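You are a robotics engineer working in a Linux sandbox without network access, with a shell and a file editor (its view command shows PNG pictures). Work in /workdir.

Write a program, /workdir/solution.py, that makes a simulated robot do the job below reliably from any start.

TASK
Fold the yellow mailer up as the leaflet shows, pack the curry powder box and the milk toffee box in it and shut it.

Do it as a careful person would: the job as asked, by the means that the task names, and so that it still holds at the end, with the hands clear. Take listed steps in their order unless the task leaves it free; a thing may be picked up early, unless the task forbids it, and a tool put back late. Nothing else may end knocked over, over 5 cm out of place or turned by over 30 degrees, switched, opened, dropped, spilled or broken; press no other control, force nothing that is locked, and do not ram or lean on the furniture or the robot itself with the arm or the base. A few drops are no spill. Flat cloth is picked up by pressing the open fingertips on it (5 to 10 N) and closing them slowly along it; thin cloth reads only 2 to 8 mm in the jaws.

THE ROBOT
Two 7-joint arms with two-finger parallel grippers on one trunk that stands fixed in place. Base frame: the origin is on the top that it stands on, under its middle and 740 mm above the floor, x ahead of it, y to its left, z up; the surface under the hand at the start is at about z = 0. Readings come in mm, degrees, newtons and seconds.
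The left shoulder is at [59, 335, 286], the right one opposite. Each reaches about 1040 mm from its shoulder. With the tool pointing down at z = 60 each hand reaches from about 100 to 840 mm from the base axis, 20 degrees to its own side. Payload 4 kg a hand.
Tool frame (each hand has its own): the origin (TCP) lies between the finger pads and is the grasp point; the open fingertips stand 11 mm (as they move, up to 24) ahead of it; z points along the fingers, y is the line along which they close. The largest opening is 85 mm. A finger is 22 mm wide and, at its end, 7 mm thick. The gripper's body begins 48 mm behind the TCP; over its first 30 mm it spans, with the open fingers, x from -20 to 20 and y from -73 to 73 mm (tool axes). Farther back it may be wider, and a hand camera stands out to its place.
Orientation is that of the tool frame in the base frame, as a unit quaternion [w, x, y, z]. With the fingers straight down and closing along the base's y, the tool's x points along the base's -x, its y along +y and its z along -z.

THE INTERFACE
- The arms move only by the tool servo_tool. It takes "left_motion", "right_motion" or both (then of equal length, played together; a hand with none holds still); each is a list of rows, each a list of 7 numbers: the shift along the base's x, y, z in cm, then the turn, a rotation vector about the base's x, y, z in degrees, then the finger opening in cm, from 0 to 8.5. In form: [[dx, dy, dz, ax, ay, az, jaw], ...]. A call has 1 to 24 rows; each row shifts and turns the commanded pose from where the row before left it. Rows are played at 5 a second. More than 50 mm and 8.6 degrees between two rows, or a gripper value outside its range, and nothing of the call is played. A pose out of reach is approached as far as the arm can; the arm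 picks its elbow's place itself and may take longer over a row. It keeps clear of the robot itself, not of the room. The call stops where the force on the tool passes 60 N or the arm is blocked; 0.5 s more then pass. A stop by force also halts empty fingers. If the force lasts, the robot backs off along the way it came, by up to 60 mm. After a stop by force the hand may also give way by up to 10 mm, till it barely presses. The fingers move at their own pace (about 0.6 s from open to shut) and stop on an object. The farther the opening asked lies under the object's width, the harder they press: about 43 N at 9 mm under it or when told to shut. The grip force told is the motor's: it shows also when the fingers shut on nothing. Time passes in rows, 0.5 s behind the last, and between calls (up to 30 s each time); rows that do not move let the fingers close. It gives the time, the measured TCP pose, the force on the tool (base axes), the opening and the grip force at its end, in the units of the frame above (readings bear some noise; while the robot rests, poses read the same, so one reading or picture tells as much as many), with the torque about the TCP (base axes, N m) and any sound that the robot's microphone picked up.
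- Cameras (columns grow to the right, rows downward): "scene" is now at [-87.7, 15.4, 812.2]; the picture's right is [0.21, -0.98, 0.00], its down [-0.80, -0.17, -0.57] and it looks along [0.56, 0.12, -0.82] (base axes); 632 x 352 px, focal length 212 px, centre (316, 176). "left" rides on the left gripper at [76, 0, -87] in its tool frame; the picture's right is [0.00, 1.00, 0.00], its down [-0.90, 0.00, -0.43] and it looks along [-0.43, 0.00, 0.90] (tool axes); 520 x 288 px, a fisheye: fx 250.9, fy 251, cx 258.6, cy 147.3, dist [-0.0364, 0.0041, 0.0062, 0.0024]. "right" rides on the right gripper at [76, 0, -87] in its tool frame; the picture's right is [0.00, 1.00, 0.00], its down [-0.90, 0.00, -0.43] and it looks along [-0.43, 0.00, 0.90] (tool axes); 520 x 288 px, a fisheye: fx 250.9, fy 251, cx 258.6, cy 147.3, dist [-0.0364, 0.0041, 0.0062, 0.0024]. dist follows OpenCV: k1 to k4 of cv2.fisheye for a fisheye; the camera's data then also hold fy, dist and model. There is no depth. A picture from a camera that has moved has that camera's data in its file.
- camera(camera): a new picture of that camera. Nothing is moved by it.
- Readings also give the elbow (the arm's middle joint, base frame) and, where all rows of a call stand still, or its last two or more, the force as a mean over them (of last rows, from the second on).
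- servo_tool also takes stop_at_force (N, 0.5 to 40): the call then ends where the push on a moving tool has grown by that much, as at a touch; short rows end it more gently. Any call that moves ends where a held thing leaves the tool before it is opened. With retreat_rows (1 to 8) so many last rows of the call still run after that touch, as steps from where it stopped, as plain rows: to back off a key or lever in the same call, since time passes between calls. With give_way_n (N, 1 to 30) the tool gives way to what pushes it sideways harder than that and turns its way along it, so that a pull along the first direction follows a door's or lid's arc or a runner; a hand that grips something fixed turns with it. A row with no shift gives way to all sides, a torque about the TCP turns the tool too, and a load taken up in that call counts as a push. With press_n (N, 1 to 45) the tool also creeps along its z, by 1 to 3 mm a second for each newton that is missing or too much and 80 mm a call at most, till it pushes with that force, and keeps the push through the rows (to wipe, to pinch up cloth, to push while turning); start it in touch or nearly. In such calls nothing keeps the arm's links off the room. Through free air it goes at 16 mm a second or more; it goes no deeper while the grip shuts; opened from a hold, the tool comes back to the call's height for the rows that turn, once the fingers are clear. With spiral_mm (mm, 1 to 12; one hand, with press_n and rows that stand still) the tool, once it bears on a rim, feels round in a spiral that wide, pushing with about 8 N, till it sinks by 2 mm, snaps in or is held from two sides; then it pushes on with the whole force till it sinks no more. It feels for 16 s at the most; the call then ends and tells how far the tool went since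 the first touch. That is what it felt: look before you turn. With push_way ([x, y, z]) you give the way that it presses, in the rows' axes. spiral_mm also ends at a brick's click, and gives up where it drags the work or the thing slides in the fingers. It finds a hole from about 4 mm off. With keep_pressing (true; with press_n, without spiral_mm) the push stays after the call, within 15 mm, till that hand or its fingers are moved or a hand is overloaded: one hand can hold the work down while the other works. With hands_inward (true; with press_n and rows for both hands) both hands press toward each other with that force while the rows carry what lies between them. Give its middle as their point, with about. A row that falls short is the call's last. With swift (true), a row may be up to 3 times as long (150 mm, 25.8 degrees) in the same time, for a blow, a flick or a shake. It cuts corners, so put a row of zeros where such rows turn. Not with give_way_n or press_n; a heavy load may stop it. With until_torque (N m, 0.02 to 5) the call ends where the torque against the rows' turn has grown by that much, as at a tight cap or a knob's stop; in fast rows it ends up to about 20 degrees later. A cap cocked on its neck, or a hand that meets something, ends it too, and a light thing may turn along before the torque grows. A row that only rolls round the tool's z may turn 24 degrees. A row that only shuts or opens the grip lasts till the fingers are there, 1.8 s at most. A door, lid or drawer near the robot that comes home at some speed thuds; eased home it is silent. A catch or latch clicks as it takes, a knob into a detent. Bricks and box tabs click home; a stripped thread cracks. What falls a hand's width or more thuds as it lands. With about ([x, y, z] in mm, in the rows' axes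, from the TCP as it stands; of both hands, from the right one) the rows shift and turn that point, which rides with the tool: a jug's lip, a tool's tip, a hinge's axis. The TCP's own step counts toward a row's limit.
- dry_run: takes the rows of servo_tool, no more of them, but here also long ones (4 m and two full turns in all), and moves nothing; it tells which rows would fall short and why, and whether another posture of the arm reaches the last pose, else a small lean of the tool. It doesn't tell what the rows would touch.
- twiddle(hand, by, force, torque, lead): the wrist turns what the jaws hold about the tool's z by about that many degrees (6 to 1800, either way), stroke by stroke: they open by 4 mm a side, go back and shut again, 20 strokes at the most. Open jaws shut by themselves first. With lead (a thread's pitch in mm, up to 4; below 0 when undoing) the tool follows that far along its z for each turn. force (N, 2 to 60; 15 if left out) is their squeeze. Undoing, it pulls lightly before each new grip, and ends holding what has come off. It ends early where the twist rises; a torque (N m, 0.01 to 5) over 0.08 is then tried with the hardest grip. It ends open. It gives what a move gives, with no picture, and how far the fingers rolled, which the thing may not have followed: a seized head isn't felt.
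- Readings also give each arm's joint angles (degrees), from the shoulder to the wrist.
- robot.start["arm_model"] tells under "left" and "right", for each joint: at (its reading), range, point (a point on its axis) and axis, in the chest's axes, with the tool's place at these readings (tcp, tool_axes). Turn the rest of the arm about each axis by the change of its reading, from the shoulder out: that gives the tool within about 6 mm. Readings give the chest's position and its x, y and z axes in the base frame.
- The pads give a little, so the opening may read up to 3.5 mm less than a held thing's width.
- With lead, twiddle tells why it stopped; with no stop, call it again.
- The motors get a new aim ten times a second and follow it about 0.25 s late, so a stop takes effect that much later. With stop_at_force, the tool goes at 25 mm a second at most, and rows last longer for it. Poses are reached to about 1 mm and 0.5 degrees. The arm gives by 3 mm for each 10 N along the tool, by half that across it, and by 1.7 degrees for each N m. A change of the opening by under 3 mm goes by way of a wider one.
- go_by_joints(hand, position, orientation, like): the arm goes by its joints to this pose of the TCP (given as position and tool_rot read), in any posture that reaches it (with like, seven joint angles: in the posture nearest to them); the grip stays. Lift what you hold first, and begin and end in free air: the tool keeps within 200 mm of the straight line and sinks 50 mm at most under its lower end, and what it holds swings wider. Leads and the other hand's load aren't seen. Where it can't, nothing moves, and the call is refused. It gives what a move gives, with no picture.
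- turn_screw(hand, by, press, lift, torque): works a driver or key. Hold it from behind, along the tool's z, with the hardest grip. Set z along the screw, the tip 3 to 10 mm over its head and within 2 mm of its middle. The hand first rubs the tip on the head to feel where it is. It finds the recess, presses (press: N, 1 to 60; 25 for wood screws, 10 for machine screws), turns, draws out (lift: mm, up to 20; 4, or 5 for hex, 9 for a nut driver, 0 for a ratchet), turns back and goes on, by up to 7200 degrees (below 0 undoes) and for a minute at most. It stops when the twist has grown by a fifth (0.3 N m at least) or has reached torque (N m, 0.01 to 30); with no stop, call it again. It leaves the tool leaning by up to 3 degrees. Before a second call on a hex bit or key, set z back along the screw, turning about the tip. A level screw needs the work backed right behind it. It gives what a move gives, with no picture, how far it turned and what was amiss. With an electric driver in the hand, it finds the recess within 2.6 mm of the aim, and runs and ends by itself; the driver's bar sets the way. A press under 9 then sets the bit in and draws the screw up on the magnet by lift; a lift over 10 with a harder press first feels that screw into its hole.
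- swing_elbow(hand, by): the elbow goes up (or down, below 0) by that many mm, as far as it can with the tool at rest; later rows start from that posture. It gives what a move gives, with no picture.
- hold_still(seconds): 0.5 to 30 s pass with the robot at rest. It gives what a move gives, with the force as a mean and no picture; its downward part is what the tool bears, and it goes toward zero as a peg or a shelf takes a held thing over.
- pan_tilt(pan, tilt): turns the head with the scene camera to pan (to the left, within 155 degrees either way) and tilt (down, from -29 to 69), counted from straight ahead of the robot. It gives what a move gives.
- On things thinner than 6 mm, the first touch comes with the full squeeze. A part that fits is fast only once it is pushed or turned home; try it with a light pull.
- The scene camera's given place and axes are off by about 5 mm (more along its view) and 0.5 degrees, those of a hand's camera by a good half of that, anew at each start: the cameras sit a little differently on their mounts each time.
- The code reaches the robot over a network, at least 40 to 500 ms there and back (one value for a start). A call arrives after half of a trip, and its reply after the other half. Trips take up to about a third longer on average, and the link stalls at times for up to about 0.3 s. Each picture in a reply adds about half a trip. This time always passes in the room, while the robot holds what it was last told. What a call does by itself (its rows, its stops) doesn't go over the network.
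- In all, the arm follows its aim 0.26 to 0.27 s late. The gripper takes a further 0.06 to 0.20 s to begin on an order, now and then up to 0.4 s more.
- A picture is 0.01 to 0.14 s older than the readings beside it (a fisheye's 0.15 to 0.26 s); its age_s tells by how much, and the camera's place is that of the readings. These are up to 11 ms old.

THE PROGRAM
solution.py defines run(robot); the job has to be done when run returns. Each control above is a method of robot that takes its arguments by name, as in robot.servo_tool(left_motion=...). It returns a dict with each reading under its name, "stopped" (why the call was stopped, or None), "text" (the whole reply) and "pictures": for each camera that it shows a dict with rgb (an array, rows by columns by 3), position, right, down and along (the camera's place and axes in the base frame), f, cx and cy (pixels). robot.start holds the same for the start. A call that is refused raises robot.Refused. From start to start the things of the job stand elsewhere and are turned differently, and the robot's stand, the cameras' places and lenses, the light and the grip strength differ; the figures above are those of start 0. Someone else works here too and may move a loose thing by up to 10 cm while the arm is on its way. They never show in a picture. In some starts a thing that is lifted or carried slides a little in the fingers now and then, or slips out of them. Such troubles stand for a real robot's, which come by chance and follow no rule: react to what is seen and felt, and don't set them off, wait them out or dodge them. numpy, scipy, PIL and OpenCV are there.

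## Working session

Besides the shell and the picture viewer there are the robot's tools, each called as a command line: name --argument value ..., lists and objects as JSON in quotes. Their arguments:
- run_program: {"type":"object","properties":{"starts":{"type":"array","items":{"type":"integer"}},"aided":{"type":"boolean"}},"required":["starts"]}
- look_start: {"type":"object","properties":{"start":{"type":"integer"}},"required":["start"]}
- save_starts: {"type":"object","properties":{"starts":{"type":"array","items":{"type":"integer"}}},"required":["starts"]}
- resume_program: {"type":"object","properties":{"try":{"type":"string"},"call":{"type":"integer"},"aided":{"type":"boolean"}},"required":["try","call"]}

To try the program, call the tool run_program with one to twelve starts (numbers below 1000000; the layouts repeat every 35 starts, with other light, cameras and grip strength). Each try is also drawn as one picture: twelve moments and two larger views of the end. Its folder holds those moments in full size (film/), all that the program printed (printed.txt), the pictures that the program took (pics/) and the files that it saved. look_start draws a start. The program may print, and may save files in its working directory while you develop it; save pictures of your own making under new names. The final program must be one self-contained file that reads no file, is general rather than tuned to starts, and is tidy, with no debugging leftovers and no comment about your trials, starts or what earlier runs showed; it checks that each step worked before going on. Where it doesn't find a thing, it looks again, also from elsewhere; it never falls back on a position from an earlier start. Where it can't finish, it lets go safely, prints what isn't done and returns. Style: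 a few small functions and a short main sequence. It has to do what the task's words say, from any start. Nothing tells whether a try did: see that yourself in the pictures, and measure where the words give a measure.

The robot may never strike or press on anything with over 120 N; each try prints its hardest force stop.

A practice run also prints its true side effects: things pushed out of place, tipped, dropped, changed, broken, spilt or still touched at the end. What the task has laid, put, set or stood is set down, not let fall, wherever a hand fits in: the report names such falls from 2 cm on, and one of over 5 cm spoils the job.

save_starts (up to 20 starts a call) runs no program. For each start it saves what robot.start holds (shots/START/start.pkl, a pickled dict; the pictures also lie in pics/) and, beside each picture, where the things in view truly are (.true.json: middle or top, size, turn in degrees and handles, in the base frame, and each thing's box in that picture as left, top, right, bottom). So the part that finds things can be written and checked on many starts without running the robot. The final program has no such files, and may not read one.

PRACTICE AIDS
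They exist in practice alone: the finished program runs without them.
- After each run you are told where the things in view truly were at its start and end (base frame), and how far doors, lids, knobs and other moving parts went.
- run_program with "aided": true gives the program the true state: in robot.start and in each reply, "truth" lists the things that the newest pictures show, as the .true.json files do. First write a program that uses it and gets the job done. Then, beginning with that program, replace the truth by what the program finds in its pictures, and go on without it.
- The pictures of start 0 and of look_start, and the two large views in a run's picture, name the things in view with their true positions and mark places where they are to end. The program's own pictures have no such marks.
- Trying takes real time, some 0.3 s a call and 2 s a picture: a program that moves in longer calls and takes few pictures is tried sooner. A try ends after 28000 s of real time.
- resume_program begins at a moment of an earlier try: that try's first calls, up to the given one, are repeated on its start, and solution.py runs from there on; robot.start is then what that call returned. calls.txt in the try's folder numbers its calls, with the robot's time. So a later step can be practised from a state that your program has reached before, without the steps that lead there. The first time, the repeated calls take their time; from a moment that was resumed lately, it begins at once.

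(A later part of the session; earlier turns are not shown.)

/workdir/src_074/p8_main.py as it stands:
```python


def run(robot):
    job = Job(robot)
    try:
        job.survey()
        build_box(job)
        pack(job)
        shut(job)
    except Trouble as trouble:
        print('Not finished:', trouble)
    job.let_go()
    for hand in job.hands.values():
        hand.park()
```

```bash
cd /workdir; cat src/p6_steps.py
```

```text
# ---------------------------------------------------------------- the folds
# Each step has a layout (its scenes, and the points that the card sweeps through) and a function that does it.


def swept(folds, *changes):
    return np.unique(np.concatenate([card_rim({**folds, **change}) for change in ({}, *changes)]).round(), axis=0)


def with_jaw(pose, jaw):
    """The pose with another opening and the TCP where it is."""
    tcp, R = tcp_of(pose)
    return np.r_[tcp + tip_ahead(jaw) * R[:, 2], pose[3:6], jaw]


def behind_wall(angle, toward):
    """y and z of a fingertip that pushes the front (toward -1) or back wall to this angle."""
    y, z = spun(vec(48, -8), angle) if angle < 150 else spun(vec(52, -5), angle)
    return toward * (51.5 + y), HALF + z


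def base_hold(s, folds, x, y=-8, *changes):
    standing = np.concatenate([card_balls({**folds, **change}) for change in ({}, *changes)])
    return stroke(s, [at(x, y, 3)], ANY_WAY, (30, 30), 75, avoid=standing, presses=True)


def hold_down(hand, hold):
    """Pin the card to the table, then see where it has come to lie."""
    hand.travel(hold[0] + 10 * UP)
    hand.move(hold[1] + 10 * UP, step=20)
    if not hand.touch(26):
        raise Trouble('the card was not felt under the fingers')
    for force in (15, 30):
        hand.pin(force)
    if hand.job.look(hand.other) > 40:
        raise Trouble('the mailer has moved')


def pinch_front(hand, pose):
    """Take the front wall between the fingers; pose is where they are with the wall upright."""
    astride = with_jaw(pose, 50) + at(0, -40 * np.cos(np.radians(hand.job.folds['front'])), 0)
    hand.travel(astride + 45 * UP)
    hand.move(astride, *[pose] * 3)
    hand.check_grip('the front wall')
    hand.busy, hand.job.folds['front'] = True, 88


def pry(hand, start, outward, force, radius, height):
    """Raise a flat flap on an arc: shut fingers push against its cut edge and lift it by friction."""
    hand.travel(start + 7 * UP)
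    if hand.touch(11) or hand.force()[2] > 2:
        hand.shift(np.clip((hand.force()[2] - 4) / 4, -1.2, 2) * Z)
    else:
        hand.move(start)
    floor = hand.pose()[2]
    for _ in range(9):
        missing = force - hand.force() @ (outward - 0.4 * Z)
        if missing < force / 5:
            break
        hand.shift(-outward * np.clip(missing / 2.4, 0.7, 3.5))
    else:
        raise Trouble('the edge of the card was not felt')
    for i in range(24):
        risen = hand.pose()[2] - floor
        angle = np.arcsin(min(1, (risen + 3) / radius)) * (i > 0)
        out, up = np.cos(angle) * outward + np.sin(angle) * Z, np.cos(angle) * Z - np.sin(angle) * outward
        if risen > height or i > 1 and hand.force() @ out < 1:
            break
        hand.shift(6 * up - out * np.clip((force - hand.force() @ out) / 3, -2, 3) * (i > 0))
    hand.shift(30 * outward + 7 * Z)
    if risen < 0.6 * height:
        raise Trouble('the edge of the card slipped off the fingers')


def front_layout(s, folds):
    edge = stroke(s, [at(25, -131, 1, camera=90), at(25, -90, 45, camera=90)], (0, 180))
    push = [at(25, -130, 6, 0, -20), at(25, -112, 8, 0, -20)]
    push += [at(25, *behind_wall(a, -1), 0, -20 if a < 60 else -10) for a in (35, 55, 80, 105, 125, 138, 148, 156, 164, 175)]
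    wall = np.concatenate([card_balls({**folds, 'front': angle}, ['front']) for angle in (110, 130, 150)])
    hold = stroke(s, [at(-10, 22, 3, 0, 10)], ANY_WAY, (30, 30), 20, avoid=wall, presses=True)
    return [Scene(hold, [edge, stroke(s, push, (0, 180), (30, 10))])], swept(folds, {'front': 90})


def fold_front(job, s, hand, hold, edge, push):
    hold_down(hand.other, hold)
    if job.folds['front'] < 20:
        pry(hand, edge[0], -Y, 16, 61.5, 40)
        job.folds['front'] = 29
    hand.travel(push[0])
    hand.move(*push[1:], *[push[-1]] * 20, step=10)
    hand.shift(vec(0, -30, 55))
    job.folds.update({'front': 86, ('front ear', 1): -35, ('front ear', -1): -35})


def lid_layout(s, folds):
    edge = stroke(s, [at(0, 284, 1, camera=90), at(0, 250, 90, camera=90)], (0, 180))
    scoop = [at(0, y, z, 0, 25, jaw=50) for y, z in ((257, 16), (239, 16), (223, 38), (199, 75), (162, 113))]
    pull = stroke(s, scoop + [at(0, 172, 105, 0, 25), at(0, 55, 172, 0, 5)], (0, 180), (10, 0))
    states = [{'back': 15, 'lid': 36}, {'back': 45, 'lid': 20}, {'back': 82, 'lid': 12}]
    return [Scene(base_hold(s, folds, 55, 8, states[2]), [edge, pull])], swept(folds, *states)


def lift_lid(job, s, hand, hold, edge, pull):
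    """Get the lid's far edge between the fingers and pull it up, keeping it taut so that the back wall follows."""
    hold_down(hand.other, hold)
    if job.folds['back'] + job.folds['lid'] < 6:
        pry(hand, edge[0], Y, 12, 140, 85)
        job.folds['lid'] = 8
    hand.travel(pull[0])
    hand.move(*pull[1:5], *[pull[5]] * 4, step=12)
    hand.check_grip('the lid')
    pose, hinge = pull[5].copy(), vec(51.5, HALF)
    radius, angle = norm(pose[1:3] - hinge), bearing(pose[1:3] - hinge)
    while angle < 88 and radius < 210:
        tension = -hand.force()[1:] @ heading(angle)
        radius += np.clip((10 - tension) / 3, -2, 4 if tension < 3 else 2)
        angle += 3 if tension < 6 else 6
        pose[1:3], pose[4] = hinge + radius * heading(angle), min(25, 98 - angle)
        hand.move(pose, step=8)
    hand.grip(30)
    hand.shift(vec(0, 20, 45))
    job.folds.update(back=34, lid=16)


def back_layout(s, folds):
    states = [{'back': angle} for angle in (60, 85, 115, 135, 150)]
    push = [at(35, y, z, 0, 25) for y, z in ((250, 14), (140, 14), (115, 20))]
    push += [at(35, *behind_wall(a, 1), 0, 25 if a < 100 else 15) for a in (55, 70, 90, 110, 125, 135, 143, 149, 156, 166)]
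    hold = base_hold(s, folds, 138, -30, *states)
    return [Scene(hold, [stroke(s, push, (0, 90, 180), (30, 10))])], swept(folds, *states)


def fold_back(job, s, hand, hold, push):
    hold_down(hand.other, hold)
    hand.travel(push[0])
    hand.move(push[1], step=25)
    hand.move(*push[2:], *[push[-1]] * 20, step=10)
    hand.move(push[6], push[3], push[3] + at(0, 60, 20))
    job.folds.update(back=77, lid=16)


def ear_layout(ear, folds):
    name, s = ear
    if name == 'front ear':
        path = [at(122, -108, 22, 0, -25), at(122, -62, 20, 0, -25), at(117, -41, 18, 0, -25), at(105, -26, 20, 0, -20),
                at(91, -23, 28, 0, -12), at(75, -27, 36), at(60, -37, 36)]
        push = stroke(s, np.array(path) + at(0, 0, 0, camera=270), give=(10, 0), avoid=card_balls(folds, LID))
    else:
        behind = np.interp(folds['back'], (60, 85), (102, 84)) - min(0, folds[ear] + 10) * 0.7
        path = [at(x, behind, 25, 31, -6, 55) for x in (155, 130)]
        path += [at(124, 68, 25, 30, -16, 50), at(112, 42, 25, 20, -21, 25), at(92, 28, 25, 5, -22),
                 at(70, 32, 25, 0, -23), at(57, 48, 25, 0, -24)]
        push = stroke(s, np.array(path) + at(0, 0, 0, camera=270), give=(10, 5), avoid=card_balls(folds, LID) + (0, 0, 0, 3))
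    return [Scene(base_hold(s, folds, -35), [push])], swept(folds, {'back': 55}, {'back': 90})


def push_ear(hand, s, path):
    """Push an ear round; where its corner catches on the floor, lift it over with the finger's friction."""
    for _ in range(3):
        if not hand.move(*path, step=10, stop_at_force=9) or s * hand.pose()[0] < 68:
            return
        hand.shift(vec(-4 * s, -2, 9))
        path = path[s * path[:, 0] < s * hand.pose()[0]]
        path[:, 2] = min(45, hand.pose()[2])
    raise Trouble('the ear jammed')


def fold_ear(job, ear, hand, hold, push):
    hold_down(hand.other, hold)
    hand.travel(push[0])
    push_ear(hand, ear[1], push[1:])
    hand.shift(vec(0, 20 if ear[0] == 'front ear' else -15, 0))
    hand.shift(vec(10 * ear[1], 0, 55))
    job.folds[ear] = 80


def on_flap(outer, inner):
    """The pose of a pinch on the inner wall of side +1, with the walls' directions at these angles to the table."""
    x, z = (88.3, HALF) + 61.1 * heading(outer) + 6.6 * heading(0.38 * outer + 0.62 * inner) \
        + (28 - 0.6 * min(15, outer)) * heading(inner)
    return at(x, -5, z, 90 - inner, 0, 270)


def side_layout(s, folds):
    edge = stroke(s, [at(233, -25, 1), at(207, -25, 48)], (0, 180))
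    scoop = [at(x, -5, z, 25, 0, 270, 50) for x, z in ((212, 16), (186, 16), (167, 34))]
    lift = [on_flap(a, np.interp(a, (3, 45, 87), (65, 80, 100))) for a in (3, 15, 30, 45, 60, 72, 80, 87)]
    states = [{('outer', s): angle, ('inner', s): 25} for angle in (10, 45, 90)]
    return [Scene(base_hold(s, folds, -35), [edge, stroke(s, scoop + lift)])], swept(folds, *states)


def raise_side(job, s, hand, hold, edge, lift):
    hold_down(hand.other, hold)
    if job.folds['inner', s] < 9:
        pry(hand, edge[0], s * X, 8, 63, 46)
        job.folds['inner', s] = 13
    hand.travel(lift[0])
    hand.move(*lift[1:3], step=10)
    hand.grip(0, 4)
    hand.check_grip('the side flap')
    hand.move(*lift[3:], lift[-3], step=10)
    hand.grip(30)
    hand.shift(40 * Z)
    job.folds.update({('outer', s): 42, ('inner', s): 18})


def straddling(x, z, jaw, lean):
    """The pose astride side +1 that has the tip of the inner finger at x and z."""
    dx, dz = (jaw / 2 + 3.5) * heading(-lean)
    return at(x + dx, -3, z + dz, lean, -6, 270, jaw)


def locked(folds, s):
    return folds['outer', s] > 80 and folds['top', s] + folds['inner', s] > 165


def roll_layout(s, folds):
    outer = min(45, folds['outer', s])
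    x, _, z = on_panel({**folds, ('outer', 1): outer, ('top', 1): 0, ('inner', 1): 18}, ('inner', 1), 215, 0)
    under = [(x + 20, z - 24), (88.3, HALF) + 97 * heading(outer + 10), (135, 87)]
    over = [straddling(x, z, 55, min(25, z - 25)) for x, z in (*under, (108, 98), (72, 107), (58, 98), (51, 83))]
    if folds['top', s] + folds['inner', s] > 60:  # the inner wall has curled over, so the outer finger stands the wall up
        over = [straddling(x, z, 85, 25) for x, z in ((68, 135), (68, 82), (40, 82), (14, 82))]
    over += [straddling(*p) for p in ((50, 72, 50, 25), (52, 62, 42, 20), (53, 52, 38, 14), (56, 44, 35, 7), (62, 35, 29, 0))]
    lock = [at(80, 10, 33, 0, -20, 270, 32), *(at(x, 26, 28, 0, -37, 270, jaw) for x, jaw in ((80, 32), (83, 22), (85, 14)))]
    strokes = [stroke(s, over), stroke(s, lock)]
    points = swept(folds, {('outer', s): 90})
    if locked(folds, -s):
        return [Scene(base_hold(s, folds, -35), strokes)], points
    return [Scene(ear_grip(s, folds, 'back'), strokes), Scene(ear_grip(s, folds, 'front'), [])], points


def ear_grip(s, folds, wall):
    """The stroke that takes the far ear of the front or back wall by its end, and turns the wall upright with it."""
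    toward = 1 if wall == 'back' else -1
    poses = []
    for angle in np.linspace(folds[wall], 90, 4):
        y, z = spun(vec(2, 40), angle)
        poses.append(at(-85, toward * (51.5 + y), HALF + z, 0, -3, 270))
    astride = with_jaw(poses[0], 36) + at(-6, 0, 0)
    return stroke(s, [astride + 65 * UP, astride, *poses])


def stand_wall(hand, grip):
    hand.travel(grip[0])
    hand.move(grip[1], with_jaw(grip[2], 15) + (grip[1] - grip[2]) * at(0.3, 0, 0), *[grip[2]] * 4, step=15)
    hand.check_grip('the ear')
    hand.move(*grip[3:], step=4)


def brace(job, hand, back_grip, front_grip):
    """Get both walls upright, or their ears would stand too high, and hold the box down by the back wall's far ear."""
    if job.folds['front'] < 83:
        stand_wall(hand, front_grip)
        job.folds['front'] = 86
        job.let_go()
    stand_wall(hand, back_grip)
    hand.pin(18)
    job.folds['back'] = 88
    job.look(hand.other)
    if min(job.folds['front'], job.folds['back']) < 78:
        raise Trouble('the walls did not come upright')


def roll_side(job, s, hand, hold, over, lock, front_grip=None):
    """Roll the inner wall over the ears, then squeeze the double wall and press on it till the tab drops in."""
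    outer = job.folds['outer', s]
    if front_grip is None:
        hold_down(hand.other, hold)
    else:
        brace(job, hand.other, hold, front_grip)
    if job.folds['outer', s] < outer - 10:
        raise Trouble('the side wall has sunk back')
    hand.travel(over[0])
    hand.move(*over[1:3], step=15)
    job.folds.update({('outer', s): 51, ('top', s): 30, ('inner', s): 75})
    if hand.move(*over[3:], step=8, stop_at_force=25):
        raise Trouble('the inner wall jammed')
    hand.move(*lock)
    hand.grip(4)
    hand.grip(12)
    hand.touch(20, 8)
    for turn_number, jaw in enumerate((12, 3, 11, 3, 11, 7, 13, 3, 8, 14, 3, 11)):
        hand.press(25 + turn_number, jaw, 6)
        if 'click' in job.reading['text']:
            break
    hand.shift(5 * Z)
    hand.grip(24)
    hand.shift(vec(0, -40, 70))
    job.folds.update({('outer', s): 90, ('top', s): 82, ('inner', s): 97, ('front ear', s): 90, ('back ear', s): 90})


def on_panel(folds, name, x, y, z=0):
    """Where a point of the flat blank is with these folds."""
    R, shift = panel_frames(folds)[name]
    return R @ vec(x, y, z) + shift


def front_hold(s, folds):
    return stroke(s, [at(-45, -51.5, 40, -15)], (0, 180), (20, 0), avoid=card_balls(folds, LID))


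def wing_layout(s, folds):
    path = [at(*on_panel({**folds, ('wing', 1): angle}, ('wing', 1), 110, 140, -12), *20 * heading(90 - angle),
               np.clip(90 - angle, -75, 30)) for angle in (-20, 10, 35, 60, 85, 110, 135, 155, 168)]
    push = stroke(s, path, (-30, 0, 30), (10, 5), avoid=card_balls(folds, LID[:2]))
    return [Scene(front_hold(s, folds), [push])], swept(folds)


def bend_wing(job, s, hand, hold, push):
    pinch_front(hand.other, hold[0])
    job.look(hand)
    hand.travel(push[0])
    hand.move(*push[1:], step=10)
    hand.grip(0, 15)
    hand.move(*push[-2:2:-1], step=10)
    hand.shift(vec(15 * s, 0, 80))
    job.folds['wing', s] = 88


def tuck_layout(s, folds):
    def pinch(lid, tuck, grip):
        state = {**folds, 'lid': lid, 'tuck': tuck}
        R = panel_frames(state)['tuck'][0] @ turn(90 * X) @ grip
        return pose_of(on_panel(state, 'tuck', 0, 237) - tip_ahead(0) * R[:, 2], R, 0)

    rest, swung = folds['lid'], 60 - folds['back']
    states = [*np.linspace((rest, folds['tuck']), (swung, 95), 7), (swung + 15, 75), (rest - 5, 55)]
    grips = [(aside, camera) for aside in (-30, -15, 0, 15, 30) for camera in (0, 180)]
    ways = np.array([[pinch(*state, turn(aside * Y) @ turn(camera * Z)) for state in states] for aside, camera in grips])
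    ways[..., 5] = np.unwrap(ways[..., 5], period=360)
    bend = Stroke(ways, [aside ** 2 / 10 for aside, _ in grips])
    return [Scene(front_hold(s, folds), [bend])], swept(folds, {'lid': swung})


def bend_tuck(job, s, hand, hold, bend):
    pinch_front(hand.other, hold[0])
    job.look(hand)
    hand.travel(with_jaw(backed(bend[0], 45), 40))
    hand.move(with_jaw(bend[0], 40), *[bend[0]] * 4)
    hand.check_grip('the tuck flap')
    hand.move(*bend[1:], step=10)
    hand.grip(30)
    hand.move(backed(hand.target(), 50))
    job.folds.update(tuck=53, lid=job.folds['lid'] - 10)


def over_ridge(back, rise, tuck, on_lid, on_tuck, loose=0):
    """The pose with one fingertip on the lid and one on the tuck flap, so far from their crease."""
    state = dict.fromkeys(CREASES, 0.0) | {'back': back, 'lid': 180 - rise - back, 'tuck': tuck}
    rear, front = on_panel(state, 'lid', 0, 212 - on_lid, -HALF - loose), on_panel(state, 'tuck', 0, 212 + on_tuck, -HALF)
    return at(*(rear + front) / 2, 0, -bearing((rear - front)[1:]), 0, norm(rear - front))


# While the lid comes down: its rise, the tuck flap's fold, and how far from their crease the fingers are on each.
SHUTTING = vec((7, 95, 58, 8), (14, 103, 58, 20), (20, 111, 57, 30), (26, 119, 55, 36), (32, 124, 52, 38),
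               (39, 124, 46, 38), (50, 118, 36, 39), (65, 100, 24, 40), (78, 80, 14, 42))
GIVES_WAY = at(0, 3, 0)  # the box does so under the fingers


def shut_layout(s, folds):
    rise = 180 - folds['back'] - folds['lid']
    tuck, on_lid, on_tuck = (np.interp(rise, SHUTTING[:, 0], column) for column in SHUTTING.T[1:])
    path = [over_ridge(folds['back'], rise, min(tuck, folds['tuck'] + 10), min(on_lid, 30), on_tuck, 8),
            over_ridge(folds['back'], rise, tuck, on_lid, on_tuck)]
    path += [over_ridge(90, *key) + GIVES_WAY for key in SHUTTING[::-1] if key[0] < rise - 3]
    close = stroke(s, [backed(path[0], 45)] + path, (0, 180), (10, 0))
    stop = stroke(s, [at(0, 66, 14, 0, 30)], ANY_WAY, (40, 20), avoid=card_balls(folds))
    nudge = stroke(s, [at(x, -16, 90, 0, -15) for x in (35, -35)], ANY_WAY, (10, 5), avoid=card_balls(folds))
    return [Scene(stop, [close, press_stroke(s, 65)] + [nudge] * bool(rise > 72))], swept(folds)


def nudge_goods(hand, above):
    """Drag each good to the back of the box under a fingertip, so that the tuck flap finds room."""
    hand.travel(above[0])
    for pose in above:
        hand.move(pose, pose - 60 * UP, step=20)
        hand.touch(16)
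        hand.press(4, rows=2)
        hand.move(hand.target() + at(0, 16, 0), step=3, press_n=4, push_way=DOWN)
        hand.shift(10 * Z)
        hand.move(pose, step=20)


def shut_lid(job, s, hand, stop, close, press, nudge=None):
    """With one hand behind the box, bring the lid down with one finger while the other keeps the tuck flap folded."""
    hand.other.travel(stop[0] + at(0, 20, 10))
    hand.other.move(stop[0] - at(0, 3, 0), step=5)
    hand.other.busy = True
    if nudge is not None:
        nudge_goods(hand, nudge)
    job.look(hand)
    hand.travel(close[0])
    job.folds.update(back=90, lid=90, tuck=88)
    if hand.move(*close[1:], step=8, stop_at_force=15):
        raise Trouble('the lid jammed')
    hand.touch(10, 10)
    hand.grip(hand.jaw, 24)
    hand.shift(30 * Z)
    press_lid(job, s, hand, press)


def press_stroke(s, height):
    return stroke(s, [at(0, -25, z) for z in (height + 20, 55)], ANY_WAY, (20, 20))


def press_layout(s, folds):
    return [Scene(None, [press_stroke(s, on_panel(folds, 'lid', 0, 190)[2])])], swept(folds)


def press_lid(job, s, hand, press):
    hand.travel(press[0])
    hand.touch(press[0, 2] - press[1, 2], 12)
    hand.grip(0, 24)
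    hand.shift(30 * Z)
    job.folds.update(back=90, lid=90)
```

```bash
cd /workdir; cat src/p7_job.py src/p8_main.py src/dev.py
```

```text
# ---------------------------------------------------------------- the goods

CONTENTS = np.array([(x, y, 8, 20) for x in range(-60, 61, 24) for y in (-26, 0, 26)])  # as balls


def round_good(place):
    """Points that cover a good lying at place."""
    return placed(place, [(x, y, 0) for x in (-44, 0, 44) for y in (-26, 26)])


def pick_stroke(good, place, card, upright):
    """The ways to take a good lying at place, in the base frame; askew or leaning ones cost more."""
    options = [(turned, askew, lean, aside) for turned in (0, 180)
               for askew in ((0,) if upright else range(-24, 25, 8))
               for lean in ((0,) if upright else range(-50, 51, 10)) for aside in ((0,) if upright else (-6, 0, 6))]
    poses = [at(0, 0, 2 + 5 * upright + abs(lean) / 6 + abs(aside) / 2, *spun(vec(lean, aside), askew), turned + askew, good.width)
             for turned, askew, lean, aside in options]
    ways = [[with_jaw(pose, 85), with_jaw(pose, 85) + 70 * UP] for pose in poses]
    cost = [askew ** 2 / 3 + lean ** 2 / 15 + aside ** 2 * 3 for _, askew, lean, aside in options]
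    return Stroke(placed(place, ways), cost, card)


def best_pick(job, good, place, upright=False, hands=HANDS):
    """The cost, the hand and the pose, in the base frame, of the best way to take a good lying at place."""
    ways = pick_stroke(good, place, placed(job.place, card_balls(job.folds)), upright)
    options = [(ways.best(job.room, hand, ORIGIN, PARKED[OTHER[hand]]), hand) for hand in hands]
    (cost, _, way, _), hand = min(options, key=lambda option: option[0][0])
    return cost, job.hands[hand], with_jaw(way[0], good.width)


def holds_good(hand, good):
    return abs(hand.read('opening') - good.width) < 6


def pick_up(job, good, upright=False):
    """Take a good and lift it just off the table. Gives the hand and its pose, in the base frame, at the grasp."""
    for _ in range(5):
        cost, hand, pose = best_pick(job, good, job.goods[good], upright)
        if cost > TOO_TIGHT:
            raise Trouble(f'the {good.name} is out of reach')
        hand.travel(placed(inverse(job.place), with_jaw(pose, 85) + 70 * UP))
        if job.find_good(good, hand) > 15:
            continue
        pose = best_pick(job, good, job.goods[good], upright, [hand.name])[2]
        local = placed(inverse(job.place), pose)
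        hand.travel(with_jaw(local, 85) + 30 * UP)
        hand.move(with_jaw(local, 85), step=10, stop_at_force=10)
        if hand.pose()[2] < with_jaw(local, 85)[2] + 3:
            hand.grip(good.width - 12, 5)
            hand.shift(12 * Z)
            if holds_good(hand, good):
                hand.loaded = True
                return hand, pose
            hand.touch(12)
            hand.grip(85)
        hand.shift(50 * Z)
    raise Trouble(f'the {good.name} could not be picked up')


def release(hand, good, depth):
    """Open the fingers a little and draw them up."""
    hand.grip(good.width + 7, 4)
    hand.loaded = False
    hand.shift(depth * Z)


def check_held(job, hand, good):
    if not holds_good(hand, good):
        hand.loaded = False
        job.goods[good] = hand.measured()[[0, 1, 5]]
        hand.shift(40 * Z)
        job.find_good(good, hand)
        raise Trouble(f'the {good.name} slipped out of the fingers')


def free_spots(job, hand, good, pose, zone):
    """A few poses, in the base frame, in which the hand can set a good down clear of the zone, the card and other goods."""
    room, spots = job.room, GROUND[::3, ::3].reshape(-1, 3)
    spots = spots[np.minimum(lookup(room.inside, spots), lookup(room.from_footprints, spots)) > 65]
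    others = [round_good(place) for other, place in job.goods.items() if other != good]
    taken = np.concatenate([zone, placed(job.place, card_rim(job.folds)), *others])
    apart = cKDTree(taken[:, :2]).query(spots[:, :2])[0]
    turned = placed(np.arange(-180, 180, 30)[:, None] * Z, with_jaw(pose, 85) * (0, 0, 1, 1, 1, 1, 1))
    there = turned[:, None] + np.pad(spots, ((0, 0), (0, 4)))
    upright = [there * (1, 1, 1, 0, 0, 1, 1) + at(0, 0, 0, camera=camera) for camera in (0, 180)]
    cost = norm(spots[:, :2] - pose[:2]) / 3 + np.maximum(0, 150 - spots[:, 0]) / 2 + np.maximum(0, norm(spots) - 680)
    cost += np.maximum(0, 170 - apart) + shortage(apart - 85)
    cost = cost + np.abs(wrap(turned[:, 5:6] - pose[5])) / 6 + shortage(clearance(room, hand.name, there)[1] - 15)
    cost += shortage(np.max([clearance(room, name, poses)[1] for name in HANDS for poses in upright], 0) - 15)
    for _ in range(4):
        few = np.argsort(cost.ravel())[:200]
        ways = Stroke(there.reshape(-1, 1, 7)[few] + [70 * UP, 0 * UP], cost.ravel()[few], placed(job.place, card_balls(job.folds)))
        best = ways.best(room, hand.name, ORIGIN, PARKED[hand.other.name])[2][1]
        yield with_jaw(best, good.width)
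        cost += 500 * (norm(spots[:, :2] - best[:2]) < 120)


def put_aside(job, good, zone):
    """Move a good to a spot clear of the zone, where a hand can take it straight from above."""
    hand, pose = pick_up(job, good)
    for there in free_spots(job, hand, good, pose, zone):
        if hand.try_to_go(np.r_[there[:6], hand.jaw] + 25 * UP):
            break
        hand.shift(max(0, 75 - hand.pose()[2]) * Z)
    else:
        raise Trouble(f'there is no free place for the {good.name}')
    check_held(job, hand, good)
    hand.touch(31, 4)
    job.goods[good] = there[[0, 1, 5]]
    release(hand, good, 45)


def pack_layout(good, folds):
    """The goods lie side by side, clear of where the wings come down; the hand leans to keep off the side wall."""
    lower = stroke(good.side, [at(35, 1, z, -15, 0, 270, good.width) for z in (92, 16)])
    return [Scene(None, [lower])], swept(folds)


def lower_into_box(hand, floor):
    """Lower a held good to the floor; where one end meets a wall, move away from that and try again."""
    for _ in range(6):
        hand.touch(hand.pose()[2] - floor + 6, 3)
        if hand.pose()[2] < floor + 12:
            return True
        torque = placed((0, 0, -hand.job.place[2]), hand.read('ft_torque'))
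        hand.shift(8 * Z)
        hand.shift(-3 * np.sign(torque[0]) * Y)
    return False


def pack_good(job, good, hand, place):
    """Set a good down across the box and against its back, so that the tuck flap finds room."""
    hand = pick_up(job, good, upright=True)[0]
    hand.travel(np.r_[place[0, :6], hand.jaw])
    check_held(job, hand, good)
    if not lower_into_box(hand, place[1, 2]):
        raise Trouble(f'the {good.name} did not go into the box')
    hand.move(hand.target() + at(0, 0, 1.5), hand.target() + at(0, 6, 1.5), step=3)
    job.goods[good] = hand.measured()[[0, 1, 5]]
    release(hand, good, 85)
    job.view(hand)
    job.find_good(good, hand)
    if (np.abs(placed(inverse(job.place), job.goods[good])[:2]) > (65, 20)).any():
        raise Trouble(f'the {good.name} is not in the box')
    del job.goods[good]
    job.packed = True


# ---------------------------------------------------------------- the job

Step = namedtuple('Step', 'name layout act parts')
EARS = [(name, s) for name in ('front ear', 'back ear') for s in SIDES]


def next_step(folds, goods):
    """The first step of the leaflet that is still to do, with the parts that need it."""
    def wall_down(wall):
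        return folds[wall] < 55 and max(folds[f'{wall} ear', s] for s in SIDES) < 45

    loose, rise = [s for s in SIDES if not locked(folds, s)], 180 - folds['back'] - folds['lid']
    steps = (
        Step('folding the front wall', front_layout, fold_front, SIDES if wall_down('front') else ()),
        Step('lifting the lid', lid_layout, lift_lid, SIDES if folds['back'] < 22 else ()),
        Step('folding the back wall', back_layout, fold_back, SIDES if wall_down('back') else ()),
        Step('folding an ear', ear_layout, fold_ear, [ear for ear in EARS if folds[ear] < 70 and folds['outer', ear[1]] < 15]),
        Step('locking a side', roll_layout, roll_side, [s for s in loose if folds['outer', s] >= 15]),
        Step('raising a side', side_layout, raise_side, loose),
        Step('packing', pack_layout, pack_good, list(goods)[:1]),
        Step('bending a wing', wing_layout, bend_wing, [s for s in SIDES if folds['wing', s] < 80 and rise > 65]),
        Step('bending the tuck flap', tuck_layout, bend_tuck, SIDES if folds['tuck'] < 35 and rise > 65 else ()),
        Step('shutting the lid', shut_layout, shut_lid, [1] if rise > 25 else ()),
        Step('pressing the lid home', press_layout, press_lid, [1] if rise > 6 else ()))
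    return next((step for step in steps if step.parts), None)


class Job:
    """The robot, and what is known of the room, the mailer and the goods."""

    def __init__(self, robot):
        self.robot, self.reading = robot, robot.start
        self.place, self.folds, self.goods = ORIGIN, dict.fromkeys(CREASES, 0.0), {}
        self.packed = False  # something lies in the box
        everywhere = np.ones(GROUND.shape[:2], bool)
        self.room = Room(everywhere, TALL * everywhere)
        self.hands, self.eyes = {name: Hand(self, name) for name in HANDS}, Eyes()

    def picture(self, camera):
        taken = with_colours(self.robot.camera(camera=camera)['pictures'][camera], camera)
        balls = [hand.balls() for hand in self.hands.values()]
        if self.packed:
            balls.append(placed(self.place, CONTENTS))
        return with_robot(mounted(taken, self.eyes.mounts), np.concatenate(balls))

    def look_round(self):
        pictures = []
        for pan in (-55, 55, 0):
            self.robot.pan_tilt(pan=pan, tilt=58)
            pictures.append(self.picture('scene'))
        return pictures + [self.picture(hand) for hand in HANDS]

    def nearest_hand(self):
        return min(self.hands.values(), key=lambda hand: norm(SHOULDER[hand.name][:2] - self.place[:2]))

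    def survey(self):
        """Map the room and find the mailer and the goods."""
        pictures = [self.picture('scene')]
        self.park()
        pictures += self.look_round()
        self.place = search(pictures, np.zeros(3 + len(CREASES)), 2000)[:3]
        self.room = map_room(pictures, placed(self.place, card_points(self.folds)))
        self.look(self.nearest_hand())
        pictures = [mounted(picture, self.eyes.mounts) for picture in pictures]
        self.goods = {good: self.hunt(good, pictures) for good in GOODS}
        self.room = map_room(pictures, np.concatenate([placed(self.place, card_points(self.folds)), *map(round_good, self.goods.values())]))

    def hunt(self, good, pictures):
        """Find a good anywhere on the table; if the pictures don't show it, look again with the arms elsewhere."""
        bearings = []
        for hand in (None, *self.hands.values(), *self.hands.values()):
            if hand:
                self.view(hand, bearings, 270)
                bearings.append(hand.pose()[5])
                pictures = self.look_round()
            scores, places = map(np.array, zip(*(locate_good(good, picture, vec(400, 0), 800) for picture in pictures)))
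            scores *= lookup(self.room.inside, places) > -20
            votes = (norm(places[:, None, :2] - places[:, :2]) < 50) @ scores ** 2 + scores / 100
            if votes.max() > 0.25:
                return places[votes.argmax()]
        raise Trouble(f'the {good.name} was not found')

    def find_good(self, good, hand):
        """Look for a good with a hand's camera, else all round. Gives how far it is from where it was thought to be."""
        expected = self.goods[good]
        score, self.goods[good] = locate_good(good, self.picture(hand.name), expected, 250)
        if score > 0.5:
            return norm(self.goods[good][:2] - expected[:2])
        self.park()
        self.goods[good] = self.hunt(good, self.look_round())
        return np.inf

    def view(self, hand, unlike=(), height=195):
        """Bring a hand's camera over the mailer, if possible at another bearing than these."""
        if not hand.other.busy:  # the mailer may have shifted, so stay above all of it
            height = max(height, card_rim(self.folds)[:, 2].max() + 22)
        ways = stroke(1, [at(0, 0, 0, 0, -15, jaw=85)], ANY_WAY, (40, 30))
        x, _, z = tool_axes(ways.ways[:, 0])
        poses = ways.ways[:, 0] + np.pad(vec(0, 10, 20) + (height - 20) * z / z[:, 2:], ((0, 0), (0, 4)))
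        cost = ways.cost + view_cost(self.folds, poses[:, :3] + 76 * x - 98 * z)
        cost += sum(4 * np.maximum(0, 110 - np.abs(wrap(poses[:, 5] - other))) for other in unlike)
        if not hand.other.busy:
            hand.other.park()
        views = Stroke(poses[:, None], cost, card_balls(self.folds))
        hand.travel(views.best(self.room, hand.name, self.place, hand.other.balls())[2][0])

    def look(self, hand):
        """See where the mailer lies and how it is folded. Doubts and surprises call for more views."""
        expected, pictures, bearings = np.r_[self.place, list(self.folds.values())], [], []
        least = 1 if hand.other.busy else 3 if hand.name not in self.eyes.tried else 2 if self.folds['front'] > 10 else 1
        for count in range(1, 6):
            self.view(hand, bearings)
            bearings.append(hand.pose()[5])
            pictures += [self.picture(camera) for camera in (hand.name, 'scene')[:1 if pictures else 2]]
            if count < least:
                continue
            fit = self.eyes.find(pictures, expected, thorough=not hand.other.busy)
            surprise = np.abs(fit.state - expected)[3:].max() > 20
            if fit.share() > GOOD_SHARE - 0.04 * (count - 1) - 0.1 * hand.other.busy and not (surprise and count == 1):
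                break
            if fit.share() > 0.4:
                self.place = fit.state[:3]
            else:
                pictures = []
        else:
            raise Trouble('the mailer was not recognised')
        self.eyes.learn(fit)
        self.eyes.tried |= {hand.name} if count >= 3 else set()
        self.place, self.folds = fit.state[:3], dict(zip(CREASES, fit.state[3:]))
        return norm(fit.state[:2] - expected[:2]) + 2 * abs(fit.state[2] - expected[2])

    def park(self):
        for hand in self.hands.values():
            hand.park()

    def drag(self, hand, hold, start, goal):
        """Drag the flat blank under two fingertips."""
        start, goal = placed(inverse(self.place), placed([start, goal], hold))
        lead = (goal - start) * FLAT_SLIP / 2
        hand.travel(start - lead + 14 * UP)
        hand.touch(30)
        hand.press(12, rows=2)
        hand.move(goal + lead + (hand.pose()[2] - goal[2]) * UP, step=10, press_n=12, push_way=DOWN)

    def slide(self, path):
        """Move the mailer along the first part of path, as far as one hold allows."""
        flat, turning = self.folds['front'] <= 50, abs(path[1, 2] - path[0, 2]) > 4
        holds = mover(self.folds, turning)
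        if flat:
            path = path[:max(2, (np.abs(path[:5, 2] - path[0, 2]).cumsum() < 9).sum())]
        lead = (path - path[0]) * FLAT_SLIP / 2 * flat
        cost = np.max([[[holds.own_cost(self.room, hand, place)[0] for place in places] for hand in HANDS]
                       for places in (path[0] - lead, path + lead)], 0)
        cost = np.maximum.accumulate(cost, 1)[:, 1:] - 100 * np.arange(len(path) - 1)[:, None]
        index, last, way = np.unravel_index(cost.argmin(), cost.shape)
        hand, hold, path = self.hands[HANDS[index]], holds.ways[way, 0], path[:last + 2]
        if flat:
            self.drag(hand, hold, path[0], path[-1])
        else:
            pinch_front(hand, hold)
            hand.move(*placed(inverse(self.place), placed(path[1:], hold)), step=5 if self.packed else 20)
            hand.grip(50)
        self.place, hand.busy = path[-1], False
        hand.shift(50 * Z)
        self.look(hand)

    def clear_goods(self, zone):
        for good, place in list(self.goods.items()):
            if norm(zone[:, :2] - place[:2]).min() < 80:
                put_aside(self, good, zone)

    def workers(self, step):
        """The hands that may do a step. A good to be packed is first brought to where one can take it from above."""
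        if step.act is not pack_good:
            return HANDS
        good = step.parts[0]
        if best_pick(self, good, self.goods[good], upright=True)[0] > 200:
            put_aside(self, good, placed(self.place, card_rim(self.folds)))
        return [best_pick(self, good, self.goods[good], upright=True)[1].name]

    def settle(self, step, failed_at):
        """Bring the mailer to where a part of the step can be worked on. Gives that part, the hand and its poses."""
        layouts = {part: step.layout(part, self.folds) for part in step.parts}
        _, goal, part, worker = find_station(self.room, self.place, self.folds, layouts, self.workers(step), failed_at)
        points = layouts[part][1]

        def judge(place):
            cost, ways = arrange(self.room, step.layout(part, self.folds)[0], worker, place)
            return cost + shortage(card_slack(self.room, place[None], points)[0]), ways

        best, ways = judge(goal)
        needed = placed(goal, np.r_[points, np.concatenate(ways)[:, :3]])
        for _ in range(25):
            off = norm(goal[:2] - self.place[:2]) + 2 * abs(wrap(goal[2] - self.place[2]))
            cost, ways = judge(self.place)
            if off < 15 or off < 45 and cost < best + MOVE_COST:
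                self.clear_goods(needed)
                return part, self.hands[worker], ways
            path, rim = find_path(self.room, self.place, goal, self.folds), card_rim(self.folds)
            self.clear_goods(np.concatenate([needed, *(placed(place, rim[rim[:, 2] < 30]) for place in path)]))
            self.slide(path)
        raise Trouble('the mailer would not move to where there is room')

    def let_go(self):
        """Take the hands off the card; a good that is still held is set down beside the box."""
        for hand in self.hands.values():
            if hand.loaded:
                self.put_back(hand)
            hand.let_go()

    def put_back(self, hand):
        good = min(self.goods, key=lambda good: abs(good.width - hand.read('opening')))
        pose = best_pick(self, good, self.goods[good], hands=[hand.name])[2]
        hand.shift(max(0, 90 - hand.pose()[2]) * Z)
        hand.go(np.r_[pose[:6], hand.jaw] + 30 * UP)
        hand.touch(36, 4)
        release(hand, good, 45)

    def attempt(self, step, failed_at):
        """Do a step on one of its parts, and look at the outcome."""
        hand = self.nearest_hand()
        try:
            part, hand, ways = self.settle(step, failed_at)
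            if hand.name not in self.eyes.tried:
                self.look(hand)
            step.act(self, part, hand, *ways)
        except (Trouble, self.robot.Refused) as trouble:
            print(f'{step.name}: {trouble}')
        self.let_go()
        self.look(hand)

    def work(self):
        """Go through the steps; one that is not seen to have worked is done again, if need be at another place."""
        failed_at = {}
        while step := next_step(self.folds, self.goods):
            failures = failed_at.setdefault((step.name, *step.parts), [])
            if len(failures) == 5:
                raise Trouble(f'{step.name} did not work')
            self.attempt(step, failures)
            failures.append(self.place)


def run(robot):
    job = Job(robot)
    try:
        job.survey()
        job.work()
    except (Trouble, robot.Refused) as trouble:
        print('Not finished:', trouble)
    try:
        job.let_go()
        job.park()
    except (Trouble, robot.Refused) as trouble:
        print('The hands are not parked:', trouble)


# ================================================================ DEV ONLY
import pickle, sys, time, traceback, builtins
np.set_printoptions(precision=0, suppress=True, linewidth=200)
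_log = open('log.txt', 'w')
def print(*a): _log.write(' '.join(' '.join(map(str, a)).split()).replace('[ ', '[').replace('. ', ' ').replace('.]', ']') + '\n'); _log.flush()
TN = {'front wall': 'front', 'back wall': 'back', 'lid': 'lid', 'tuck flap': 'tuck'}
for _s, _w in ((1, 'right'), (-1, 'left')):
    TN.update({f'{_w} {a}': (b, _s) for a, b in (('front ear', 'front ear'), ('back ear', 'back ear'), ('outer wall', 'outer'), ('wall top', 'top'), ('inner wall', 'inner'), ('lid wing', 'wing'))})
def short(k): return {'front': 'F', 'back': 'B', 'lid': 'L', 'tuck': 'T'}[k] if isinstance(k, str) else ''.join(w[0] for w in k[0].split()) + '+-'[k[1] < 0]
class Spy:
    def __init__(s, r):
        s.r = r; s.start = r.start; s.n = 0; s.T = {}; s.shown = {}; s.job = None; s.seen = {}; s.note(r.start); s.lastm = None; s.pics = []; s.looked = {}
    def note(s, r):
        if 'truth' not in r: return
        s.seen = {t['name']: t for t in r.get('truth', [])}; s.T.update(s.seen)
    def tfolds(s, seen=None):
        return {TN[n[14:]]: t['now'] for n, t in (s.seen if seen is None else seen).items() if n[14:] in TN and n.startswith('yellow') and 'now' in t}
    def tplace(s, n='yellow mailer'):
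        m = s.T[n]; return vec(*m['centre'][:2], m['yaw'])
    def __getattr__(s, name):
        f = getattr(s.r, name)
        if not callable(f) or name == 'Refused': return f
        def call(**kw):
            try: r = f(**kw)
            except s.r.Refused as e: print('   refused', name, str(e)[:80]); raise
            s.n += 1; s.note(r)
            if name == 'dry_run' and 'short' in r['text']: print('   dry:', r['text'][:110])
            if name in ('camera', 'dry_run'): return r
            fr = sys._getframe(1); names = []
            while fr and len(names) < 8: names.append(fr.f_code.co_name); fr = fr.f_back
            names = [n for n in names if n not in ('move', 'shift', '<lambda>', 'call', 'swing', 'follow', 'go', 'try_to_go')]
            j = s.job; old = j.reading; j.reading = r
            o = f"{s.n} {names[0]}"
            for h in HANDS:
                if h + '_motion' in kw or kw.get('hand') == h:
                    H = j.hands[h]; jw = H.jaw; H.jaw = min(85, float(H.read('opening'))); p = H.pose(); H.jaw = jw
                    o += f" {h[0].upper()}{p[:3]}" + (f"{np.r_[p[3:5], wrap(p[5])]}" if names[0] == 'travel' else f" f{H.force()}") + (f" j{p[6]:.1f}" if .5 < p[6] < 84 else '')
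            if 'leant' in r['text']: o += ' elb' + str([vec(*r[h + '_elbow']) for h in HANDS])
            j.reading = old; ch = ''
            for k, v in s.tfolds().items():
                if abs(v - s.shown.get(k, 0)) > 2: s.shown[k] = v; ch += f' {short(k)}={v:.0f}'
            m = s.seen.get('yellow mailer')
            if m:
                e = placed(inverse(j.place), vec(*m['centre'])); e = np.r_[e[:2], wrap(m['yaw'] - j.place[2]), m['tilt']]
                if s.lastm is None or np.abs(e - s.lastm).max() > 1.6: ch += f' m{e}'; s.lastm = e
            if ch or names[0] not in ('travel', 'park', 'grip', 'pry', 'lift_lid', 'press', 'raise_elbow') or VERBOSE or 'stopped in' in r['text'] and 'limit' in r['text']: print(o, '|' + ch)
            for l in r['text'].split('\n'):
                if l.strip() and not l.startswith(('time:', 'left_', 'right_', 'chest', 'head pan', 'left joints', 'right joints', 'stops so far', 'hardest')) and 'as much as was asked' not in l and 'touch' not in l[:40] and 'left the tool' not in l and name != 'swing_elbow': print('   >>', l[:150])
            return r
        return call
VERBOSE, STOP, FAILS = False, 99, 2
def pack_pic(p): return {k: v for k, v in dict(p, rgb=cv2.imencode('.png', p['rgb'])[1], **dict(zip(('position', 'right', 'down', 'along'), p['given']))).items() if k not in ('red', 'yellow', 'bright', 'chroma', 'open_chroma', 'hidden', 'against')}
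_picture, _look, _find, _survey, _learn = Job.picture, Job.look, Job.find_good, Job.survey, Eyes.learn
def picture(job, camera):
    p = _picture(job, camera); spy = job.robot; spy.looked.update(spy.seen)
    spy.pics.append(dict(pack_pic(p), balls={h: H.balls() for h, H in job.hands.items()}, poses={h: H.measured() for h, H in job.hands.items()})); return p
def learn(eyes, fit): eyes.last = fit; _learn(eyes, fit)
def look(job, hand):
    spy = job.robot; spy.pics, spy.looked = [], {}; before = dict(place=job.place, folds=dict(job.folds)); t = time.process_time(); aided = 'yellow mailer' in spy.T
    try: out = _look(job, hand)
    finally: pickle.dump(dict(before, pics=spy.pics, tplace=spy.tplace() if aided else job.place, tfolds=spy.tfolds(spy.looked) if aided else job.folds, tilt=spy.T['yellow mailer']['tilt'] if aided else 0), open(f'look{spy.n:04d}.pkl', 'wb'))
    tf = spy.tfolds(spy.looked); e = placed(inverse(job.place), spy.tplace() * (1, 1, 0)) + (0, 0, wrap(spy.tplace()[2] - job.place[2])) if aided else ORIGIN; spy.lastm = np.r_[e, 0]
    wrong = ' '.join(f'!{short(k)}={v:.0f}' for (k, u), fixed in zip(job.folds.items(), settled(job.eyes.last.state)) for v in [tf.get(k, u)] if abs(v - u) > (5 if isinstance(k, str) else 15 if fixed else 10))
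    print(spy.n, 'LOOK', job.place, ' '.join(f'{short(k)}={v:.0f}' for k, v in job.folds.items() if abs(v) > 5), '| v%d s%.2f %ds e(%.1f,%.1f,%.1f)' % (sum(p['camera'] != 'scene' for p in spy.pics), job.eyes.last.share(), time.process_time() - t, *e), wrong, '!PLACE' * int(norm(e[:2]) > 3 or abs(e[2]) > 1.5))
    return out
def find_good(job, good, hand):
    spy = job.robot; spy.pics = []; d = _find(job, good, hand); t = spy.tplace(good.name) if good.name in spy.T else job.goods[good]
    pickle.dump(dict(pics={hand.name: spy.pics[0]}, good=good.name, tplace=t), open(f'good{spy.n:03d}.pkl', 'wb'))
    print(spy.n, 'GOOD', good.name[:5], job.goods[good], 'M', placed(inverse(job.place), job.goods[good])[:2], 'moved %.0f' % d, 'e(%.1f,%.1f)' % tuple(placed(inverse(t), job.goods[good])[:2])); return d
def survey(job):
    _survey(job); print('SURVEY', job.place, *job.goods.values(), *[job.robot.tplace(g.name) for g in GOODS if g.name in job.robot.T])
Job.picture, Job.look, Job.find_good, Job.survey, Eyes.learn = picture, look, find_good, survey, learn
_settle = Job.settle
def settle(job, step, failed_at):
    if len(failed_at) >= FAILS or step.name == STOP: raise SystemExit
    save(job); t = time.process_time(); out = _settle(job, step, failed_at); save(job)
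    print(f'{job.robot.n} AT', step.name.split()[0][:4], step.name.split()[-1], job.place, out[0] if not isinstance(out[0], Good) else '', out[1].name, *[w[0][3:6] for w in out[2]], f't={job.reading["time"]:.0f} cpu={time.process_time()-t:.0f}'); return out
def save(job):
    pickle.dump(dict(n=job.robot.n, place=job.place, folds=job.folds, goods={g.name: p for g, p in job.goods.items()}, room=(job.room.table, job.room.heights), jaws={h: H.jaw for h, H in job.hands.items()}, T=job.robot.T, mounts=(job.eyes.mounts, job.eyes.certainty, job.eyes.tried)), open(f'state{job.robot.n:03d}.pkl', 'wb'))
Job.settle = settle
_init, _run = Job.__init__, run
def init(job, robot):
    _init(job, robot); robot.job = job
    if RESUME:
        S = pickle.load(open(RESUME, 'rb')); robot.n = S['n']; robot.T = {**S['T'], **robot.T}
        job.place, job.folds, job.room = S['place'], S['folds'], Room(*S['room']); job.goods = {g: S['goods'][g.name] for g in GOODS if g.name in S['goods']}; robot.shown = dict(job.folds); job.packed = len(job.goods) < 2
        if S['mounts'] is not None: job.eyes.mounts, job.eyes.certainty, job.eyes.tried = S['mounts']
        for h, H in job.hands.items(): H.jaw = S['jaws'][h]
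        job.survey = lambda: None
Job.__init__ = init
def run(robot):
    try: _run(Spy(robot))
    except SystemExit: pass
    except Exception: _log.write(traceback.format_exc()); _log.flush()
    print('END cpu', round(time.process_time()))
```

```bash
cd /workdir; ls runs | tail -30; cat lg.sh sm.sh; diff src_083/p6_steps.py src/p6_steps.py | head -80
```

```text
082_start4
082_start5
082_start7
083_start13
084_start0
084_start10
084_start12
084_start13
084_start18
084_start22
084_start24
084_start32
084_start4
084_start5
084_start7
084_start8
086_start0
086_start11
086_start15
086_start19
086_start2
086_start22
086_start23
086_start25
086_start3
086_start31
086_start33
086_start4
087_start23
088_start23
# lg.sh run from to [width]
awk -v a=$2 -v b=$3 '{n=$1+0; if(n>0) c=n; if(c>=a && c<=b) print}' runs/$1/log.txt | grep -v " pry " | cut -c1-${4:-120}
# summary of a log
grep -E "^===|AT |^[a-zA-Z]|>>|dry:" runs/$1/log.txt | cut -c1-${2:-150}
25c25
<     return stroke(s, [at(x, y, 3)], ANY_WAY, (30, 30), avoid=standing, presses=True)
---
>     return stroke(s, [at(x, y, 3)], ANY_WAY, (30, 30), 75, avoid=standing, presses=True)
30,31c30,32
<     hand.travel(hold[0] + 14 * UP)
<     if not hand.touch(30):
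---
>     hand.travel(hold[0] + 10 * UP)
>     hand.move(hold[1] + 10 * UP, step=20)
>     if not hand.touch(26):
80c81
<     hold = stroke(s, [at(-10, 22, 3, 0, 10)], ANY_WAY, (30, 30), avoid=wall, presses=True)
---
>     hold = stroke(s, [at(-10, 22, 3, 0, 10)], ANY_WAY, (30, 30), 20, avoid=wall, presses=True)
156a158,168
> def push_ear(hand, s, path):
>     """Push an ear round; where its corner catches on the floor, lift it over with the finger's friction."""
>     for _ in range(3):
>         if not hand.move(*path, step=10, stop_at_force=9) or s * hand.pose()[0] < 68:
>             return
>         hand.shift(vec(-4 * s, -2, 9))
>         path = path[s * path[:, 0] < s * hand.pose()[0]]
>         path[:, 2] = min(45, hand.pose()[2])
>     raise Trouble('the ear jammed')
> 
> 
160c172
<     hand.move(*push[1:], step=10)
---
>     push_ear(hand, ear[1], push[1:])
337,341d348
< def backed(pose, by):
<     """The pose drawn back along the fingers."""
<     return pose - np.r_[by * tool_axes(pose)[2], 0, 0, 0, 0]
< 
< 
350,351c357,359
< SHUTTING = vec((7, 95, 58, 8), (14, 103, 58, 20), (20, 110, 57, 30), (26, 116, 55, 36), (32, 119, 52, 38), (39, 119, 46, 38),
<                (50, 113, 36, 39), (65, 97, 24, 40), (78, 80, 14, 42))
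---
> SHUTTING = vec((7, 95, 58, 8), (14, 103, 58, 20), (20, 111, 57, 30), (26, 119, 55, 36), (32, 124, 52, 38),
>                (39, 124, 46, 38), (50, 118, 36, 39), (65, 100, 24, 40), (78, 80, 14, 42))
> GIVES_WAY = at(0, 3, 0)  # the box does so under the fingers
359c367
<     path += [over_ridge(90, *key) for key in SHUTTING[::-1] if key[0] < rise - 3]
---
>     path += [over_ridge(90, *key) + GIVES_WAY for key in SHUTTING[::-1] if key[0] < rise - 3]
362c370,383
<     return [Scene(stop, [close, press_stroke(s, 65)])], swept(folds)
---
>     nudge = stroke(s, [at(x, -16, 90, 0, -15) for x in (35, -35)], ANY_WAY, (10, 5), avoid=card_balls(folds))
>     return [Scene(stop, [close, press_stroke(s, 65)] + [nudge] * bool(rise > 72))], swept(folds)
> 
> 
> def nudge_goods(hand, above):
>     """Drag each good to the back of the box under a fingertip, so that the tuck flap finds room."""
>     hand.travel(above[0])
>     for pose in above:
>         hand.move(pose, pose - 60 * UP, step=20)
>         hand.touch(16)
>         hand.press(4, rows=2)
>         hand.move(hand.target() + at(0, 16, 0), step=3, press_n=4, push_way=DOWN)
>         hand.shift(10 * Z)
>         hand.move(pose, step=20)
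365c386
< def shut_lid(job, s, hand, stop, close, press):
---
> def shut_lid(job, s, hand, stop, close, press, nudge=None):
369a391,392
>     if nudge is not None:
>         nudge_goods(hand, nudge)
```

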